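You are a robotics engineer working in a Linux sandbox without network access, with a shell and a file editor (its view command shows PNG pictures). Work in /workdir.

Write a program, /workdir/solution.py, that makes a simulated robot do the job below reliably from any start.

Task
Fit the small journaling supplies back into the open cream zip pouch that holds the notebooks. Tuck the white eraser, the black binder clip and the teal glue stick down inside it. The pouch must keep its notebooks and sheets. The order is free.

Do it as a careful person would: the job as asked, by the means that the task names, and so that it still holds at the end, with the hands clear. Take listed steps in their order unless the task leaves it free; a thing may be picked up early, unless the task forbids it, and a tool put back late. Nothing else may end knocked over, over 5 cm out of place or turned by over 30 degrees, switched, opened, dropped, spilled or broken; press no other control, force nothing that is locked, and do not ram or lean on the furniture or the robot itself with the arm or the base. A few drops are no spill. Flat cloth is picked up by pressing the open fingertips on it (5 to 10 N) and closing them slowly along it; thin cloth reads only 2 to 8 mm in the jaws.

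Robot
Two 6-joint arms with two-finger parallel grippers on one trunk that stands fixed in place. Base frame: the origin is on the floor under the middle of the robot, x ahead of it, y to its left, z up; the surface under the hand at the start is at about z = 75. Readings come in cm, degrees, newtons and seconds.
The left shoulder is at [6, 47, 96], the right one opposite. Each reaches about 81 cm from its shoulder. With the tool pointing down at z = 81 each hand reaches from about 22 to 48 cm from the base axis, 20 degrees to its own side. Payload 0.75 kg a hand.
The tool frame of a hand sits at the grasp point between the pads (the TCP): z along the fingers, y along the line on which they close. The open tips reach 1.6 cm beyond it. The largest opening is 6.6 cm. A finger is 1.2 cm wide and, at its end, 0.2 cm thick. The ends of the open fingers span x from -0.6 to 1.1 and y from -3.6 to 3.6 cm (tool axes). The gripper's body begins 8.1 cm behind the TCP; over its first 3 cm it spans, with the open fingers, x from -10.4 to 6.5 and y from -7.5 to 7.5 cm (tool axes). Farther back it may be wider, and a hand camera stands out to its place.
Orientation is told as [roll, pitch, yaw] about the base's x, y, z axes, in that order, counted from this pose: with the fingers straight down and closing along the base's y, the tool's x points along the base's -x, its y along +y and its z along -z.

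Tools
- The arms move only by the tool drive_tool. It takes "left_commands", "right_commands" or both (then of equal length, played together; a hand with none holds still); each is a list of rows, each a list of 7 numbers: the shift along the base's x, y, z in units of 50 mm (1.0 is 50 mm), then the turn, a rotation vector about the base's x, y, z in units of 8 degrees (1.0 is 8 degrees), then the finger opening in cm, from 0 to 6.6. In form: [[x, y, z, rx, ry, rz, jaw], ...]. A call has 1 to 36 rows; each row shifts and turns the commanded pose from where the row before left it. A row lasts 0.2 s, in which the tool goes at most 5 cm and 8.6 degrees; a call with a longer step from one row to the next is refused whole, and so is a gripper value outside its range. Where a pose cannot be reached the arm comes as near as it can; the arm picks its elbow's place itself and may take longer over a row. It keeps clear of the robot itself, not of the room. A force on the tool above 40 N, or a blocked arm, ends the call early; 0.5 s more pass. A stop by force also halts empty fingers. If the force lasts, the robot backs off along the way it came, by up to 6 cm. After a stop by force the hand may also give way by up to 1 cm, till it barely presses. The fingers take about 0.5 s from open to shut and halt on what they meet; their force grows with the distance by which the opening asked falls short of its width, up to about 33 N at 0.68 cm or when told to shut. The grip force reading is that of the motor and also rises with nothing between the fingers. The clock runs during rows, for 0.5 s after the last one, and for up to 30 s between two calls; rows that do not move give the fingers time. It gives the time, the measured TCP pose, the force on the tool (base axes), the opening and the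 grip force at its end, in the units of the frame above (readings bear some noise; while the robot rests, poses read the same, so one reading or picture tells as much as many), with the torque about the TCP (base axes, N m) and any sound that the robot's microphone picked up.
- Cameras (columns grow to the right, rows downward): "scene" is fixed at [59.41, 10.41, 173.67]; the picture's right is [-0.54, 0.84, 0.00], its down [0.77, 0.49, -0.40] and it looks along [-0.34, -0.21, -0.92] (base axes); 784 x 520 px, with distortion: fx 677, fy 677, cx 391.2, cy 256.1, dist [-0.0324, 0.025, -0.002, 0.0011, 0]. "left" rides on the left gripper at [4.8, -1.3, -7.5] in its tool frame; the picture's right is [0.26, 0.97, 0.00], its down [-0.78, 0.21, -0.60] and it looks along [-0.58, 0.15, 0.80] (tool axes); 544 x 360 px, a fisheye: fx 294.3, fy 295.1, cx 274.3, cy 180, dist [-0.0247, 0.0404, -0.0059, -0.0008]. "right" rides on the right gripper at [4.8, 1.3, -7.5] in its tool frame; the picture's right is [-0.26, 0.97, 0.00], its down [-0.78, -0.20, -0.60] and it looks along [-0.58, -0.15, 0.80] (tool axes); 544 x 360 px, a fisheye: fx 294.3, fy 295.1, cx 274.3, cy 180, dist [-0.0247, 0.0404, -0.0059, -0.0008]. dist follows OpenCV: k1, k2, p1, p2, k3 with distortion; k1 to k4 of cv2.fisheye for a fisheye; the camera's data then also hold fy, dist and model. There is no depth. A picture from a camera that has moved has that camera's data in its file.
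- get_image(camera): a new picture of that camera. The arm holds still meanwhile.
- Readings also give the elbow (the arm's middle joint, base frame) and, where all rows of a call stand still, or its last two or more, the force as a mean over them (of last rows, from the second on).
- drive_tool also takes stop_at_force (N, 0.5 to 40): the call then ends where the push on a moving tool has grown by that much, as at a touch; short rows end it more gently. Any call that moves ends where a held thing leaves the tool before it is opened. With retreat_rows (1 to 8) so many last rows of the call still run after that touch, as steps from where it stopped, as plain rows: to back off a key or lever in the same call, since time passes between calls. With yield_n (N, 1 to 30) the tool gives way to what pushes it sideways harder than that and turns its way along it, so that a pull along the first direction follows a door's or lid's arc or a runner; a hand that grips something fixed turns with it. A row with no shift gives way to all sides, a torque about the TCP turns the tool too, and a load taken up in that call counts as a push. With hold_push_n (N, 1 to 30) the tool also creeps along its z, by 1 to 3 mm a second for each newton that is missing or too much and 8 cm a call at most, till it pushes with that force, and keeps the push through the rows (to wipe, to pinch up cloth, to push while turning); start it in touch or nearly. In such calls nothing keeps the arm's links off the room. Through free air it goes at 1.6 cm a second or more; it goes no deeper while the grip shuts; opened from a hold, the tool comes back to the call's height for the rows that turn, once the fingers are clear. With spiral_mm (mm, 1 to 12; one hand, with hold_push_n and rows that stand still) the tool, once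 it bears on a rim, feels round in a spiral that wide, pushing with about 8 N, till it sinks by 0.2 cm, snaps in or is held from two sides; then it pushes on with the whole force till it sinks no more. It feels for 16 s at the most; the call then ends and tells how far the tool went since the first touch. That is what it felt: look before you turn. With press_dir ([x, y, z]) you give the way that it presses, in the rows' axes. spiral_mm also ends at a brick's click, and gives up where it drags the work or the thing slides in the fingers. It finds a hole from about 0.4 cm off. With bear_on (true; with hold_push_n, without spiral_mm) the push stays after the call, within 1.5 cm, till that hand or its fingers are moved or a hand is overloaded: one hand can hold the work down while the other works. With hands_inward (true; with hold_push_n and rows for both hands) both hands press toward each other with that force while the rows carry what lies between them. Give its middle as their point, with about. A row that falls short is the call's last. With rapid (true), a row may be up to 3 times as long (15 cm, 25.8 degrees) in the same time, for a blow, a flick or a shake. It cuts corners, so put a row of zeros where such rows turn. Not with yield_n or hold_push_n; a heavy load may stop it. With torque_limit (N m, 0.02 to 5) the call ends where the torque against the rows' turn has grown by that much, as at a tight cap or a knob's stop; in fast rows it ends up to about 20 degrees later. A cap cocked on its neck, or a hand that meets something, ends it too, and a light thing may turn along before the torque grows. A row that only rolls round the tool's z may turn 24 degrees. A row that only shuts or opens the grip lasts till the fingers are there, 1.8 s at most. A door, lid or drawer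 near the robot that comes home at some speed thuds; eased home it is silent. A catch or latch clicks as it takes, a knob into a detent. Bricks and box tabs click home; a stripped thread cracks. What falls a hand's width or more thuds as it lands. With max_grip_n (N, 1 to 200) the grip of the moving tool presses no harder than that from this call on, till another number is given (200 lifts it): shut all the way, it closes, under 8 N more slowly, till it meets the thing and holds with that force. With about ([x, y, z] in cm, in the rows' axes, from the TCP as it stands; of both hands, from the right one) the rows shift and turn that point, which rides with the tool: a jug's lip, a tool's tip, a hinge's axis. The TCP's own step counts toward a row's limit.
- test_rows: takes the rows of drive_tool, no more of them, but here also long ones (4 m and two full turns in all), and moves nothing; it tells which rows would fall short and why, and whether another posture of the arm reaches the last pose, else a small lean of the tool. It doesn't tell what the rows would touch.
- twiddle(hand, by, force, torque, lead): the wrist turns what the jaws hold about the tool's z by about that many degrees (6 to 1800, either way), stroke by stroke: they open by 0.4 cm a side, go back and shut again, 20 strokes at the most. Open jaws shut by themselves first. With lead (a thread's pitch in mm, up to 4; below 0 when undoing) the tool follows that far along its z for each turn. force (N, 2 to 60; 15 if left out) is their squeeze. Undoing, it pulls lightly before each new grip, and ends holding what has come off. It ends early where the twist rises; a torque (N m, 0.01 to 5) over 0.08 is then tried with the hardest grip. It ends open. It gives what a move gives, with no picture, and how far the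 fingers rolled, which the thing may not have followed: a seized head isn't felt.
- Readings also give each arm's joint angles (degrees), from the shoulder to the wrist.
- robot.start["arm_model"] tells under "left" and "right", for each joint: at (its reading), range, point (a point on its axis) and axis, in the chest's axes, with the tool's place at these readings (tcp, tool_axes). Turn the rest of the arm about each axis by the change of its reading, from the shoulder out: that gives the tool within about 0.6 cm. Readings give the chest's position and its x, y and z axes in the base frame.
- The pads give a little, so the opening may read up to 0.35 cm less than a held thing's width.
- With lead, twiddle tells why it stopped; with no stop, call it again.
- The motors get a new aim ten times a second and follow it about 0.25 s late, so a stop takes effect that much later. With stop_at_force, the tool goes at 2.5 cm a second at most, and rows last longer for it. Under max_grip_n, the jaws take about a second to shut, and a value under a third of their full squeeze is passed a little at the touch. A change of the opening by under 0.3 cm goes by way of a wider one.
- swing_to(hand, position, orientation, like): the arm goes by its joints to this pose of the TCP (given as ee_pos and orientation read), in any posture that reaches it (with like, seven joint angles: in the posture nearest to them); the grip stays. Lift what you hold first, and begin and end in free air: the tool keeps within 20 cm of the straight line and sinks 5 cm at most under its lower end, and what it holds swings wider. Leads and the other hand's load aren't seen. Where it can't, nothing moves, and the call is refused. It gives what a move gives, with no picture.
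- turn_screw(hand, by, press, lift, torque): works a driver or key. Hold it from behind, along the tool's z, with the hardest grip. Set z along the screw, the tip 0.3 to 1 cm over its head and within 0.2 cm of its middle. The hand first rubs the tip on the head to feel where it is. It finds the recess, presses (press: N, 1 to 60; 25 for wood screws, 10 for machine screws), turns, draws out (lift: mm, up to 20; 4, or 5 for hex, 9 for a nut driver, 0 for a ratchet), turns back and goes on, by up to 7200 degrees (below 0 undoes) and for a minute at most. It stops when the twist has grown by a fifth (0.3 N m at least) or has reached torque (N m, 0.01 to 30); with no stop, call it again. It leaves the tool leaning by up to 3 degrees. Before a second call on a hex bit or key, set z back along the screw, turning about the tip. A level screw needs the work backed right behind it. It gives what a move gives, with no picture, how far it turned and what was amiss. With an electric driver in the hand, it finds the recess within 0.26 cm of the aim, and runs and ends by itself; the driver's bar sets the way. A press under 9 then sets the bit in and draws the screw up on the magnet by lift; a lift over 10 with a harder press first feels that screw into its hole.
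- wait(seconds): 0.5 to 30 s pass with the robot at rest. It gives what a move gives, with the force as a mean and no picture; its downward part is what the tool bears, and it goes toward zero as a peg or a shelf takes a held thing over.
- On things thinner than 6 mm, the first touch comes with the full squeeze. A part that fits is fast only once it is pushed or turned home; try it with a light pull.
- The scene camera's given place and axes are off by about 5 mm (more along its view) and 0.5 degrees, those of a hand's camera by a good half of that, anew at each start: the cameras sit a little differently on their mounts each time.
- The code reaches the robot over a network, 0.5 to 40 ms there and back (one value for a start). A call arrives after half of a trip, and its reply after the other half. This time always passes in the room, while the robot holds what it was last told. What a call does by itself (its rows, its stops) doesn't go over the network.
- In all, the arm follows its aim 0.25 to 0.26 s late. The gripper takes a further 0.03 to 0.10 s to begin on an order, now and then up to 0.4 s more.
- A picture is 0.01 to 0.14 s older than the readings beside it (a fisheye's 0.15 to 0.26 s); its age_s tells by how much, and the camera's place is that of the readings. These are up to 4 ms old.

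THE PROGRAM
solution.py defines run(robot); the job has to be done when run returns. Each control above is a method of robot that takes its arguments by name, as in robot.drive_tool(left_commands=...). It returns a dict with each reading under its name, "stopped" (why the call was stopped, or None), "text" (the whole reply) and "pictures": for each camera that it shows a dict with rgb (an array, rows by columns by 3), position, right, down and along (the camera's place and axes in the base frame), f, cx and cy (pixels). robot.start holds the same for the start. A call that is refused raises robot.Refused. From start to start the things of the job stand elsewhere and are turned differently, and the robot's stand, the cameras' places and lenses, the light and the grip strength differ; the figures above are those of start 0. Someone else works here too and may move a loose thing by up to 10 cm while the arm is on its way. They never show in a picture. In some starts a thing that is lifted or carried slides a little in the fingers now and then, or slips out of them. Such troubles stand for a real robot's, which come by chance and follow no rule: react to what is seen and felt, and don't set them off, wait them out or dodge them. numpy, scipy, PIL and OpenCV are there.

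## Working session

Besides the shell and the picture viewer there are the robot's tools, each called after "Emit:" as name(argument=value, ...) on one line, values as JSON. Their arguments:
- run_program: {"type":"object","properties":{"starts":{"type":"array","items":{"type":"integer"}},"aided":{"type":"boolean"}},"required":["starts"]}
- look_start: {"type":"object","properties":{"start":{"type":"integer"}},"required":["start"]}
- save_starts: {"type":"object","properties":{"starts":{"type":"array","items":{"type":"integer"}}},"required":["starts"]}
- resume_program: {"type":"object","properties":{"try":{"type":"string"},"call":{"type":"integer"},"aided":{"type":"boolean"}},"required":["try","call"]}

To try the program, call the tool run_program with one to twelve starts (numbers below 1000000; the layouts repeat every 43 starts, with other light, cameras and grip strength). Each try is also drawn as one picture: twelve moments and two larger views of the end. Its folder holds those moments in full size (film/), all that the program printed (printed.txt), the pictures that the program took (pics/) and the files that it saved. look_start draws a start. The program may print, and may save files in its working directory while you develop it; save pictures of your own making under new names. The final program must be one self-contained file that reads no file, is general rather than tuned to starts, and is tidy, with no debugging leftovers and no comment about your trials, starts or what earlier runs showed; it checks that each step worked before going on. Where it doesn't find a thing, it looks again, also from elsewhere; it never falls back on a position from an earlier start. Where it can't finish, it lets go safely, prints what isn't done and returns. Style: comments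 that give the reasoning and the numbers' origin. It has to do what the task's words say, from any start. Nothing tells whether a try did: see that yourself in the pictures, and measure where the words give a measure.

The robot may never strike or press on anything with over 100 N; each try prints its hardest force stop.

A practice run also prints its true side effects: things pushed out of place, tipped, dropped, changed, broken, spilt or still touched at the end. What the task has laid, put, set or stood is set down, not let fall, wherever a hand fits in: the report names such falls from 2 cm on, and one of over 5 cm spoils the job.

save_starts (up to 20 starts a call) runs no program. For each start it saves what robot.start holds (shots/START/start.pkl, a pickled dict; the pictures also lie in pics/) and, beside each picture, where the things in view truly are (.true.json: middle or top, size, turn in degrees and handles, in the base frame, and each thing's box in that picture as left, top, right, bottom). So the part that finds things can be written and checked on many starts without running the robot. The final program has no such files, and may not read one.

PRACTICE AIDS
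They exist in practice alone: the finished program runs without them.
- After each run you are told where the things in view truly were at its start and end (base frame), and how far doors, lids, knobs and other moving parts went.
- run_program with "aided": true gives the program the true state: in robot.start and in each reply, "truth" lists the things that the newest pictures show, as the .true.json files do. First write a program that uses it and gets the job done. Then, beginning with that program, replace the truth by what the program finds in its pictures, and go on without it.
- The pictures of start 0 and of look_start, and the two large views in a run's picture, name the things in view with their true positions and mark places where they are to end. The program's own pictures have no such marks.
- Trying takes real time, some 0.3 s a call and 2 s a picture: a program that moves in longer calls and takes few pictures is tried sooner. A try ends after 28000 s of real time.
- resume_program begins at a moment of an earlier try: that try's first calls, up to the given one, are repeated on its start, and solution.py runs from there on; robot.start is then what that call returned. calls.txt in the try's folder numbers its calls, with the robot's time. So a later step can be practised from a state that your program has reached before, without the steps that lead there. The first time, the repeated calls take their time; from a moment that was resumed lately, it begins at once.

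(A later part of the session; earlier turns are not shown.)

```bash
cd /workdir && cat build.sh && wc -l parts/*.py dev/*.py && cat parts/00*.py parts/10_geometry.py parts/15_vision.py
```

```text
cat /workdir/parts/*.py > /workdir/solution.py; [ "$1" = final ] || cat /workdir/dev/tail.py >> /workdir/solution.py
    96 parts/10_geometry.py
   218 parts/15_vision.py
    58 parts/17_things.py
   196 parts/20_arm.py
   392 parts/50_job.py
    15 dev/aid.py
   113 dev/base.py
    44 dev/cam.py
    22 dev/clipshape.py
    90 dev/exp1.py
    19 dev/exp2.py
    32 dev/exp3.py
    40 dev/exp4.py
    30 dev/exp5.py
    15 dev/exp6.py
    99 dev/exp_head.py
    38 dev/fake.py
    16 dev/index.py
     9 dev/inner.py
    12 dev/lag.py
    29 dev/lag2.py
    27 dev/lag3.py
    32 dev/lib.py
     1 dev/modes.py
    13 dev/mont.py
    17 dev/pics.py
    16 dev/reach.py
    42 dev/rim3d.py
    15 dev/sc.py
     9 dev/t_false.py
    12 dev/t_low.py
    11 dev/t_mask.py
    16 dev/t_plan.py
    12 dev/t_pouch.py
    25 dev/t_scene.py
    79 dev/tail.py
    14 dev/truths.py
  1924 total
from copy import copy
from itertools import chain, product

import cv2
import numpy as np
from scipy.spatial import ConvexHull
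from scipy.spatial.transform import Rotation

# ---------------------------------------------------------------- geometry (cm, degrees)

AHEAD, LEFT, UP = np.eye(3)
FINGERS_DOWN = np.diag([-1.0, 1.0, -1.0])    # the tool's axes at orientation [0, 0, 0]
TABLE = 75.0


def turn(vector):
    """Rotation matrix of a rotation vector in degrees."""
    return cv2.Rodrigues(np.radians(np.asarray(vector, float)))[0]


def turn_between(old, new):
    return Rotation.from_matrix(new @ old.T).as_rotvec(degrees=True)


def level(heading):
    return turn(UP * heading) @ AHEAD


def bearing(vector):
    return np.degrees(np.arctan2(vector[1], vector[0]))


def wrap(angle):
    return (angle + 180) % 360 - 180


def at_height(point, z):
    return np.array([point[0], point[1], z])


def hand_axes(heading, tilt=0, camera_up=False):
    """Fingers leaning by tilt from straight down toward the heading, closing level.

    The hand's camera is then on the underside; half a roll brings it to the top."""
    return turn(UP * heading) @ turn(-LEFT * tilt) @ FINGERS_DOWN @ turn(UP * 180 * camera_up)


class Pose:
    """Where a rigid thing is: its origin and its axes (columns) in the base frame."""

    def __init__(self, origin, axes):
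        self.origin, self.axes = np.asarray(origin, float), axes

    @classmethod
    def upright(cls, origin, heading):
        return cls(origin, turn(UP * heading))

    @property
    def heading(self):
        return bearing(self.axes[:, 0])

    def place(self, points):
        return np.asarray(points, float) @ self.axes.T + self.origin

    def local(self, points):
        return (np.asarray(points, float) - self.origin) @ self.axes

    def inverse(self):
        return Pose(self.local(np.zeros(3)), self.axes.T)

    def shifted(self, shift):
        return Pose(self.origin + shift, self.axes)

    def __matmul__(self, other):
        return Pose(self.place(other.origin), self.axes @ other.axes)


def grid_points(xs, ys, zs):
    return np.array([(x, y, z) for x in xs for y in ys for z in zs], float)


class Block:
    """An upright box that the hand has to keep clear of."""

    def __init__(self, pose, low, high):
        self.pose, self.low, self.high = pose, np.array(low, float), np.array(high, float)

    def distance(self, points):
        local = self.pose.local(points)
        outside = np.maximum(self.low - local, local - self.high)
        return (np.linalg.norm(np.maximum(outside, 0), axis=-1) + np.minimum(outside.max(-1), 0)).min()


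# The plate that carries the two arms, as the scene camera shows it.
PLATFORM = Block(Pose.upright([0, 0, 0], 0), [-25, -62, 0], [17, 62, 83.3])



# ---------------------------------------------------------------- seeing

# What sets a surface off from its surroundings, as weights on the logarithms of red, green and
# blue. Only differences across an edge are used, so exposure and colour cast drop out. The wooden
# table is poor in blue and rich in red: white shows best in the one, black in the other.
PALE, DARK, TEAL, YELLOW, PLAIN = np.array([[-1.5, 0, 3.5], [-2, -2, 1.5], [-2.0, 2.0, 0], [1.5, 1.5, -3.0], [0, 0, 0]])


class Picture:
    """A picture with its camera's model. A hand's own fingers are blanked out."""

    def __init__(self, shot, fingers=()):
        u, _, v = np.linalg.svd(np.transpose([shot["right"], shot["down"], shot["along"]]))
        self.camera = Pose(shot["position"], u @ v)
        self.focal, self.centre = np.array([shot["f"], shot["fy"]]), np.array([shot["cx"], shot["cy"]])
        self.lens, self.fisheye = np.array(shot["dist"], float), shot["model"] == "fisheye"
        self.rgb = np.asarray(shot["rgb"], np.float32)
        self.free = np.ones(self.rgb.shape[:2], np.float32)
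        for finger in fingers:
            cv2.fillConvexPoly(self.free, cv2.convexHull(np.int32(self.pixels(finger))), 0)
        self.layers = {}

    def unmasked(self):
        whole = copy(self)
        whole.free, whole.layers = np.ones_like(self.free), {}
        return whole

    def pixels(self, points):
        x, y, z = np.moveaxis(self.camera.local(points), -1, 0)
        k = self.lens
        if self.fisheye:
            radius = np.hypot(x, y) + 1e-9
            angle = np.minimum(np.arctan2(radius, z), 1.5)
            scale = angle * np.polyval([*k[::-1], 1], angle ** 2) / radius
            return np.stack([x * scale, y * scale], -1) * self.focal + self.centre
        x, y = x / z, y / z
        r2 = x * x + y * y
        scale = np.polyval([k[4], k[1], k[0], 1], r2) + 2 * (k[2] * y + k[3] * x)
        return np.stack([x * scale + k[3] * r2, y * scale + k[2] * r2], -1) * self.focal + self.centre

    def pixels_per_cm(self, point):
        return self.focal[0] / np.linalg.norm(point - self.camera.origin)

    def layer(self, blur):
        """At this blur: the log colours, and each edge's sharpness with its doubled direction."""
        if blur not in self.layers:
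            smooth = cv2.GaussianBlur(self.rgb, (0, 0), blur)
            down, right = np.gradient(smooth, axis=(0, 1))
            energy = (right ** 2 + down ** 2).sum(2) + 1e-6
            # Measured against the steepest slope nearby, an edge peaks at 1 whatever its contrast.
            # The floor, a slope of 1 to 4 grey levels across the blur, keeps grain and wood figure out.
            floor = 3 * ((0.7 + smooth.mean(2) / 85) / blur) ** 2
            window = cv2.getStructuringElement(cv2.MORPH_ELLIPSE, (2 * round(2 * blur + 1) + 1,) * 2)
            scale = self.free / (cv2.dilate(energy, window) + floor)
            edges = np.dstack([(right ** 2 - down ** 2).sum(2) * scale, 2 * (right * down).sum(2) * scale, self.free])
            self.layers[blur] = np.log(smooth + 12), edges
        return self.layers[blur]

    def evidence(self, outline, origins, axes, blur):
        """Per pose and outline point: the support (-1 to 1), whether it is in view, and its length."""
        colours, edges = self.layer(blur)
        points, steps, tones = outline
        at, ahead = (self.pixels(origins[:, None] + p @ axes.transpose(0, 2, 1)) for p in (points, points + steps))
        length = np.linalg.norm(ahead - at, axis=-1) + 1e-9
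        inward = (ahead - at)[..., ::-1] * [1, -1] / length[..., None]
        edge = sample(edges, at)
        sharp = edge[..., 0] * (inward[..., 0] ** 2 - inward[..., 1] ** 2) + edge[..., 1] * 2 * inward.prod(-1)
        reach = max(1.5 * blur + 0.5, 0.15 * self.pixels_per_cm(origins[0]))
        contrast = np.tanh(((sample(colours, at + reach * inward) - sample(colours, at - reach * inward)) * tones).sum(-1))
        return np.where(tones.any(1), 0.65 * sharp + 0.35 * contrast * edge[..., 2], sharp), edge[..., 2], length


def sample(image, pixels):
    return cv2.remap(image, np.float32(pixels), None, cv2.INTER_LINEAR)


class Solid:
    """A convex part of a thing, of one tone."""

    def __init__(self, corners, tone):
        hull = ConvexHull(corners)
        self.planes, self.tone = hull.equations, tone
        # Each edge once per face it bounds, running anticlockwise as seen from outside that face.
        ends, faces = [], []
        for face, (triangle, neighbours) in enumerate(zip(hull.points[hull.simplices], hull.neighbors)):
            sense = int(np.sign(np.cross(triangle[1] - triangle[0], triangle[2] - triangle[0]) @ self.planes[face, :3]))
            ends += [[triangle[(k + sense) % 3], triangle[(k - sense) % 3]] for k in range(3)]
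            faces += [[face, neighbour] for neighbour in neighbours]
        self.ends, self.faces = np.array(ends), np.array(faces)
        normals = self.planes[self.faces, :3]
        self.creases = ((normals[:, 0] * normals[:, 1]).sum(1) < 0.65) & (self.faces[:, 0] < self.faces[:, 1])

    def contour(self, eye):
        front = (self.planes @ [*eye, 1] > 0)[self.faces]
        return ([(start, end, self.tone, 1) for start, end in self.ends[front[:, 0] & ~front[:, 1]]]
                + [(start, end, PLAIN, 0.7) for start, end in self.ends[front.all(1) & self.creases]])

    def hides(self, points, eye):
        normals = self.planes[:, :3].T
        rate = (eye - points) @ normals + 1e-9
        crossing = -(points @ normals + self.planes[:, 3] + 0.04) / rate
        return np.where(rate < 0, crossing, 0).max(1) < np.where(rate > 0, crossing, 1).min(1)


def polyline(points, tone, weight=1):
    """Fixed lines of a shape; seen from above, the toned surface lies to their left."""
    points = np.array(points, float)
    return [(start, end, tone, weight) for start, end in zip(points, points[1:])]


class Shape:
    """What a thing looks like: the contours of its solids, and fixed lines."""

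    def __init__(self, solids=(), lines=()):
        self.solids, self.lines = solids, list(lines)

    def outline(self, eye, count):
        """Points spread evenly over the lines as seen from eye, with their directions and tones."""
        lines = self.lines + [line for solid in self.solids for line in solid.contour(eye)]
        starts, ends, tones, weights = map(np.array, zip(*lines))
        lengths = weights * np.linalg.norm(np.cross(ends - starts, eye - starts), axis=1) / ((eye - starts) ** 2).sum(1)
        totals = np.cumsum([0, *lengths])
        place = np.interp((np.arange(count) + 0.5) / count * totals[-1], totals, np.arange(len(totals)))
        line = place.astype(int)
        steps = (ends - starts)[line]
        points = starts[line] + steps * (place - line)[:, None]
        shown = ~np.any([np.zeros(count, bool), *(solid.hides(points, eye) for solid in self.solids)], 0)
        return points[shown], 0.02 * (steps / lengths[line, None] * weights[line, None] * totals[-1] / count)[shown], tones[line][shown]


class Sighting:
    def __init__(self, pose, support, in_view):
        self.pose, self.in_view = pose, in_view
        self.quality = support / max(in_view, 0.3)


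def fit(picture, shape, guess, shifts, turns, effort=3000):
    """The pose near guess whose outline the picture supports best.

    shifts and turns are rows of vectors (cm, degrees): the ways in which the guess may be wrong,
    each as long as its standard deviation. A swarm of poses is drawn from them and then bred,
    on a less and less blurred picture."""
    ways = np.vstack([np.pad(shifts, ((0, 0), (0, 3))), np.pad(turns, ((0, 0), (3, 0)))])
    random = np.random.default_rng(0)
    swarm = random.normal(size=(effort, len(ways))) * random.uniform(0.3, 1.3, (effort, 1))
    scale = picture.pixels_per_cm(guess.origin)
    # A step of 1 cm, or of 20 degrees, moves an outline by about 1 cm.
    stride = np.minimum(1 / np.linalg.norm(ways / [1, 1, 1, 20, 20, 20], axis=1), 2)
    best = guess
    for width in np.geomspace(0.3, 0.02, 14):
        blur = max(0.8, round(width * scale * 0.6))
        change = swarm @ ways
        origins = guess.origin + change[:, :3]
        axes = Rotation.from_rotvec(change[:, 3:], degrees=True).as_matrix() @ guess.axes
        outline = shape.outline(best.local(picture.camera.origin), 48 if width > 0.2 else 110)
        support, in_view, length = picture.evidence(outline, origins, axes, blur)
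        # Summed by length, so that matching all of a thing beats matching one face of it.
        merit = ((support - 0.15 * in_view) * length).sum(1) / np.median(length.sum(1))
        order = np.argsort(0.006 * (swarm ** 2).sum(1) - merit)[:24]
        best = Pose(origins[order[0]], axes[order[0]])
        sighting = Sighting(best, support[order[0]].mean(), in_view[order[0]].mean())
        parent, one, other = swarm[order[random.integers(24, size=(3, effort // 10))]]
        swarm = np.vstack([swarm[order], parent + 0.6 * (one - other) + random.normal(size=parent.shape) * width * stride * 0.7])
    return sighting


def proposals(picture, shape, rest, count):
    """The likeliest poses on the whole table for a thing that rests like the pose rest.

    The picture is redrawn as seen from above, and the thing's outline slid over it at each heading."""
    cell, span = 0.3, 40
    points, steps, tones = shape.outline(rest.local(rest.origin + 300 * UP), 150)
    points, steps = rest.place(points)[tones.any(1)], steps[tones.any(1)] @ rest.axes.T
    tones = tones[tones.any(1)]
    middle = at_height(points.mean(0), 0)
    rest, points = rest.shifted(-middle), points - middle
    ground = np.stack(np.meshgrid(np.arange(18, 85, cell), np.arange(-58, 68, cell), [np.median(points[:, 2])]), -1)[:, :, 0]
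    pixels = picture.pixels(ground)
    colours = cv2.GaussianBlur(sample(picture.layer(0.8)[0], pixels), (0, 0), 0.8)
    in_view = cv2.erode(sample(picture.free, pixels), np.ones((5, 5)))
    slopes = {}
    for tone in np.unique(tones, axis=0):
        slope = np.float32(np.gradient(colours @ tone, axis=(1, 0)))
        slopes[tuple(tone)] = slope * in_view / np.sqrt((slope ** 2).sum(0) + 0.3 ** 2)
    headings, scores = np.arange(0, 360, 7.5), []
    for heading in headings:
        cells = np.round((points @ turn(UP * heading).T)[:, 1::-1] / cell).astype(int) + span
        inward = steps @ turn(UP * (heading + 90)).T / np.linalg.norm(steps, axis=1, keepdims=True)
        score = 0
        for tone, slope in slopes.items():
            for axis in (0, 1):
                kernel = np.zeros((2 * span + 1,) * 2, np.float32)
                np.add.at(kernel, tuple(cells.T), inward[:, axis] * (tones == tone).all(1))
                score = score + cv2.filter2D(slope[axis], -1, kernel, borderType=cv2.BORDER_CONSTANT)
        scores.append(score)
    best = np.max(scores, 0)
    peaks = np.argwhere(best == cv2.dilate(best, np.ones((17, 17))))
    peaks = sorted(map(tuple, peaks), key=lambda peak: -best[peak])[:count]
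    # Which end is which often shows only in details that this coarse match leaves out.
    return [[Pose.upright(at_height(ground[peak], 0), headings[np.argmax([score[peak] for score in scores])] + flip) @ rest
             for flip in (0, 180)] for peak in peaks]


def refit(picture, shape, guess, across, depth, tilt, spin, effort=3000):
    """A fit whose doubts lie across and along the line of sight, in tilt, and about the vertical."""
    ray = guess.origin - picture.camera.origin
    sight = np.linalg.svd([ray])[2]
    return fit(picture, shape, guess, sight * [[depth], [across], [across]], np.diag([tilt, tilt, spin]), effort)


def search(picture, shape, rest, count):
    """Sightings all over the table, the best first. A hand's camera may point 2 to 6 degrees off."""
    depth, tilt = (1.0, 2.0) if picture.fisheye else (0.1, 0.1)
    found = [max((refit(picture, shape, guess, 0.5, depth, tilt, 8, 700) for guess in guesses), key=lambda seen: seen.quality)
             for guesses in proposals(picture, shape, rest, count)]
    return sorted(found, key=lambda seen: -seen.quality)cat: 'parts/00*.py': No such file or directory
```

```bash
cd /workdir && cat parts/17_things.py parts/20_arm.py
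```

```text
# ---------------------------------------------------------------- the things

def barrel(*rings):
    return [(x, radius * np.cos(angle), radius * np.sin(angle)) for x, radius in rings for angle in np.arange(20) * np.pi / 10]


# A supply's frame sits in the middle of its bounding box. x runs along it, from the end that the
# jaws take to the foot that goes into the pouch first; y runs across the jaws.
GLUE_SHAPE = Shape([Solid(barrel((-4.85, 0.5), (-4.7, 1.0), (-4.35, 1.24), (-1.3, 1.24)), TEAL),
                    Solid(barrel((-1.3, 1.17), (4.85, 1.17)), PALE)])
ERASER_SHAPE = Shape([Solid(grid_points([-3.1, 3.1], [-1.08, 1.08], [-0.6, 0.57]), PALE)])
CLIP_PROFILE = [(-2.65, 0.81), (-1.15, 0.81), (-0.65, 0), (-1.15, -0.81), (-2.65, -0.81)]
CLIP_WIRE = np.array([(-0.65, 1.1, 0), (-0.15, 0.55, 0), (2.1, 0.6, -0.1), (2.58, 0.28, -0.15)])
CLIP_SHAPE = Shape([Solid([(x, y, z) for x, z in CLIP_PROFILE for y in (-1.6, 1.6)], DARK)],
                   polyline([*CLIP_WIRE, *(CLIP_WIRE * [1, -1, 1])[::-1]], PLAIN, 0.6))


class Supply:
    """size: along x, y, z. rests: the ways it can stand or lie, the usual one first."""

    def __init__(self, name, shape, size, rests):
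        self.name, self.shape, self.size = name, shape, np.array(size)
        self.rests = [Pose(UP * (TABLE + self.extent(turn(spin), UP) / 2), turn(spin)) for spin in rests]
        self.corners = grid_points(*np.outer(self.size, [-0.5, 0.5]))

    def extent(self, axes, direction):
        return np.abs(direction @ axes) @ self.size


GLUE = Supply("glue stick", GLUE_SHAPE, (9.7, 2.45, 2.45), [LEFT * 90, UP * 0])
ERASER = Supply("eraser", ERASER_SHAPE, (6.2, 2.2, 1.2), [UP * 0, AHEAD * 90])
CLIP = Supply("binder clip", CLIP_SHAPE, (5.3, 3.2, 1.65), [UP * 0])

# The pouch's frame sits in the middle of its mouth; x runs toward the zip's slider. The rim is
# a pale band 0.55 cm wide round the lens-shaped mouth; the yellow notebook marks the middle.
RIM, BOOKS = 88.1, 85.85    # heights of the rim and of the tallest notebook
RIM_X = [-10.6, -9, -7, -5, -2.5, 0, 2.5, 4.5, 6, 7.3, 8.7]
RIM_LEFT = np.transpose([RIM_X, [0.46, 0.98, 1.95, 2.52, 2.81, 2.95, 3.18, 3.24, 2.81, 1.74, 0.34], np.zeros(11)])
RIM_RIGHT = np.transpose([RIM_X, [0.3, -0.26, -1.72, -2.65, -3.3, -3.58, -3.35, -2.74, -1.88, -0.84, 0.15], np.zeros(11)])


def band(line):
    """Both borders of the rim along one side, the inner one without the ends where the sides meet."""
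    across = np.cross(np.gradient(line, axis=0), UP)
    across *= 0.28 / np.linalg.norm(across, axis=1, keepdims=True)
    return polyline(line + across, PALE, 0.8) + polyline((line - across)[-2:0:-1], PALE)


POUCH_SHAPE = Shape(lines=band(RIM_RIGHT) + band(RIM_LEFT[::-1]) + polyline(
    [(x, y, BOOKS - RIM) for x, y in ((7, 0.72), (-7.2, 0.72), (-7.2, -0.55), (7, -0.55))], YELLOW, 0.7))
POUCH_REST = Pose.upright(UP * RIM, 0)


def pouch_blocks(pouch):
    """The body, and the narrow beak by which the rim overhangs it at the end without the slider."""
    return [Block(pouch, [-9, -3.7, TABLE - RIM], [11.5, 3.7, 0.2]), Block(pouch, [-11.4, -1.6, -8], [-9, 1.6, 0.2])]

# ---------------------------------------------------------------- the arms

OPEN = 6.6
CLEAR_HEIGHT = 90.5    # the pouch's rim at 88.1, plus the 2 cm by which a hand may truly be lower than read
# The hand's body in tool axes is a cross: the finger rail, a big bracket toward -x, the camera
# toward +x, and the wrist behind them. Extents from the robot's data sheet and the scene picture.
HAND_BODY = np.vstack([
    grid_points([-3.5, 0, 3], np.linspace(-7.5, 7.5, 9), [-8.1, -11]),
    grid_points([-10.4, -8, -6], [-2.6, 0, 2.6], [-8.6, -12]),
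    grid_points([4, 6.4], [-2.4, 0, 2.4], [-7.2, -9]),
    grid_points([-3.5, 0, 3.5], [-3.5, 0, 3.5], [-15, -20])])


def finger_points(gap):
    """Outline of the two fingers, which thicken from 0.2 cm at the tip to 4 cm at the rail."""
    return np.array([(x, side * y, 1.6 - 9.7 * t) for t in np.linspace(0, 1, 8) for side in (-1, 1)
                     for y in (gap / 2, gap / 2 + 0.2 + 4 * t) for x in (-0.6 - t, 1.1 + t)])


def finger_solids(gap):
    """What hides the camera's view: each finger's wedge, and the round cover at its root."""
    wedge = [(x, y, z) for z, xs, ys in ((1.7, (-0.2, 1.0), (0, 0.3)), (-4.5, (-1.3, 1.9), (0, 3.2))) for x in xs for y in ys]
    cover = [(0.4 + 2.1 * np.cos(a), y, -5.2 + 2.1 * np.sin(a)) for a in np.arange(12) * np.pi / 6 for y in (0.3, 4.2)]
    return [(np.array(part) + [0, gap / 2, 0]) * [1, side, 1] for part in (wedge, cover) for side in (-1, 1)]


class Arm:
    """One arm: closed-form kinematics, and moves that make up for its soft, sticking joints."""

    JOINTS = [0, 1, 3, 4, 5, 6]    # of the seven readings, the third is no real joint
    # Folded over the robot's own plate: out of the scene camera's view and of the other arm's way.
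    PARKED = np.array([100.0, -32, 118, 0, 94, 0])

    def __init__(self, robot, name):
        self.robot, self.name = robot, name
        self.side = 1 if name == "left" else -1
        model = robot.start["arm_model"][name]
        _, shoulder, _, elbow, _, wrist, _ = np.array(model["point"])
        self.shoulder = shoulder + robot.start["chest position"]
        self.upper, self.fore = np.linalg.norm(elbow - shoulder), np.linalg.norm(wrist - elbow)
        self.hand = np.linalg.norm(model["tcp"] - wrist)
        outward = level(-self.side * model["at"][0])
        self.crank = bearing([(elbow - shoulder)[2], (elbow - shoulder) @ outward]) - model["at"][1]
        self.limits = np.array(model["range"])[self.JOINTS].T
        self.jaw = OPEN
        self.read(robot.start)
        self.commanded, self.lead = self.pose, np.zeros(6)
        self.mount = self.pose.inverse() @ Picture(robot.start["pictures"][name]).camera
        self.load = None

    def look(self):
        fingers = [self.pose.place(part) for part in finger_solids(self.gap)]
        return Picture(self.robot.get_image(camera=self.name)["pictures"][self.name], fingers)

    def lowest(self, pose):
        """Height of the lowest point of the hand, and of what it holds, at this pose."""
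        return pose.place(np.vstack([HAND_BODY, finger_points(self.jaw), *([self.load.corners] if self.load else [])]))[:, 2].min()

    def raised(self, pose):
        return pose.shifted(UP * max(0, CLEAR_HEIGHT - self.lowest(pose)))

    def forward(self, q):
        base = turn(-UP * self.side * q[0])
        fore = base @ turn(LEFT * (q[1] + q[2]))
        axes = fore @ turn(-UP * self.side * q[3]) @ turn(LEFT * q[4]) @ turn(-UP * self.side * q[5])
        upper = base @ turn(LEFT * (q[1] + self.crank))
        return Pose(self.shoulder + self.upper * upper[:, 2] + self.fore * fore[:, 2] + self.hand * axes[:, 2], axes)

    def inverse(self, pose):
        """Joint angles with the elbow up and the wrist bent forward; an arm too short stretches."""
        wrist = pose.origin - self.hand * pose.axes[:, 2] - self.shoulder
        cosine = (wrist @ wrist - self.upper ** 2 - self.fore ** 2) / (2 * self.upper * self.fore)
        bend = np.arccos(np.clip(cosine, -1, 1))
        upper = (bearing([wrist[2], np.hypot(*wrist[:2])])
                 - bearing([self.upper + self.fore * np.cos(bend), self.fore * np.sin(bend)]))
        fore = upper + np.degrees(bend)
        rest = (turn(UP * bearing(wrist)) @ turn(LEFT * fore)).T @ pose.axes
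        return np.array([-self.side * bearing(wrist), upper - self.crank, fore - upper + self.crank,
                         -self.side * bearing(rest[:, 2]), np.degrees(np.arccos(np.clip(rest[2, 2], -1, 1))),
                         -self.side * bearing([-rest[2, 0], rest[2, 1]])])

    def ease(self, pose):
        """Degrees left before a joint limit, a straight elbow or a straight wrist; below 0 out of reach."""
        q = self.inverse(pose)
        return min((q - self.limits[0]).min() - 3, (self.limits[1] - q).min() - 3, q[2] - self.crank - 12, q[4] - 10)

    def read(self, reply):
        self.reply = reply
        axes = Rotation.from_euler("xyz", reply[self.name + "_orientation"], degrees=True).as_matrix()
        self.pose = Pose(reply[self.name + "_ee_pos"], axes @ FINGERS_DOWN)
        self.q = self.inverse(self.pose)
        self.gap = reply[self.name + "_finger_gap"]

    def play(self, pose):
        """How far each joint trails its command while it moves: friction, more with a long lever."""
        lever = (np.hypot(*(pose.origin - self.shoulder)[:2]) - 50) / 20
        return np.array([0.19, 1.15 + 0.3 * lever, 0.58 + 0.1 * lever, 0.2, 0.28, 0.24])

    def rows_to(self, pose):
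        """Rows of drive_tool (5 cm, 8 degrees a unit) that take the command on to this pose."""
        shift, spin = pose.origin - self.commanded.origin, turn_between(self.commanded.axes, pose.axes)
        count = int(max(1, np.ceil(np.linalg.norm(shift) / 4.9), np.ceil(np.linalg.norm(spin) / 8.4)))
        self.commanded = pose
        return [[*map(float, shift / 5 / count), *map(float, spin / 8 / count), float(self.jaw)]] * count

    def drive(self, rows, **options):
        for first in range(0, len(rows), 36):
            self.read(self.robot.drive_tool(**{self.name + "_commands": rows[first:first + 36]}, **options))
            if self.reply["stopped"]:    # a stop resets the command to where the tool is
                self.commanded, self.lead = self.pose, np.zeros(6)
                return False
        return True

    def follow(self, path, give=None):
        """Go through these joint angles, each joint commanded ahead by its play. False if stopped.

        With give, it feels its way down: the force reading is mostly friction, but the soft arm
        falls behind by 1 cm for about 6.5 N. It stops, and eases off, once that lag has grown by give."""
        model = self.forward(self.q + self.lead)
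        # What the command holds beyond the play is the sag under gravity: keep it.
        sag, twist = self.commanded.origin - model.origin, model.axes.T @ self.commanded.axes
        start, last, lead, run, rows, lags, arrived = self.q, self.q, self.lead, np.zeros(6), [], [], True
        for q in [*path, path[-1]]:
            step, last = q - last, q
            run = np.where(run * step >= 0, run + step, step)
            lead = np.where(np.abs(run) > 0.05, np.sign(run) * self.play(self.forward(q)), lead)
            ahead = self.forward(q + lead)
            rows += self.rows_to(Pose(ahead.origin + sag, ahead.axes @ twist))
            if give:
                if not self.drive(rows):
                    return False
                lags.append(self.pose.origin[2] - self.forward(q).origin[2])
                rows, arrived = [], lags[-1] < min(lags) + give
                if not arrived:
                    rows = self.rows_to(self.commanded.shifted(UP * lags[-1]))
                    break
        if not self.drive(rows):
            return False
        play = self.play(self.pose)
        self.lead = np.where(np.abs(self.q - start) > 0.25, np.sign(lead) * play,
                             np.clip(lead + last - self.q, -play, play))
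        return arrived

    def line(self, *goals, step=3.0, give=None):
        """Straight lines through the goals, step cm in each row of 0.2 s."""
        path, here = [], self.pose
        for goal in goals:
            shift, spin = goal.origin - here.origin, turn_between(here.axes, goal.axes)
            count = int(max(1, np.ceil(np.linalg.norm(shift) / step), np.ceil(np.linalg.norm(spin) / 7)))
            path += [self.inverse(Pose(here.origin + shift * k / count, turn(spin * k / count) @ here.axes))
                     for k in range(1, count + 1)]
            here = goal
        return self.follow(path, give)

    def miss(self, goal):
        return np.linalg.norm(self.pose.origin - goal.origin)

    def settle(self, goal, within=0.2, tries=3, step=3.0):
        """A line in free air, repeated till the reading agrees."""
        for _ in range(tries):
            if not self.line(goal, step=step) or self.miss(goal) < within:
                break

    def joint_path(self, goal):
        """Even steps in joint space, each short enough for one row."""
        probe = [self.forward(q) for q in np.linspace(self.q, goal, 13)]
        rows = np.cumsum([0] + [max(np.linalg.norm(b.origin - a.origin) / 4.2,
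                                    np.linalg.norm(turn_between(a.axes, b.axes)) / 7.6, 1e-3)
                                for a, b in zip(probe, probe[1:])])
        shares = np.interp(np.linspace(0, rows[-1], int(rows[-1]) + 2)[1:], rows, np.linspace(0, 1, 13))
        return [self.q + (goal - self.q) * share for share in shares]

    def rise(self):
        if self.lowest(self.pose) < CLEAR_HEIGHT - 1:
            self.line(self.raised(self.pose), step=2)

    def swing(self, goal):
        """Up, then through joint space to these angles, the way arched to keep the hand high."""
        self.rise()
        path = self.joint_path(goal)
        for index, q in enumerate(path[:-1]):
            pose = self.forward(q)
            # Raised by the shoulder joint alone, which cannot run into a limit of the wrist.
            lack = max(0, CLEAR_HEIGHT - self.lowest(pose)) / np.hypot(*(pose.origin - self.shoulder)[:2])
            path[index] = q - np.array([0, np.degrees(lack), 0, 0, 0, 0])
        return self.follow(path)

    def park(self):
        if np.abs(self.q - self.PARKED).max() > 5:
            self.swing(self.PARKED)

    def set_jaws(self, opening):
        self.jaw = opening
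        return self.drive(self.rows_to(self.commanded))
```

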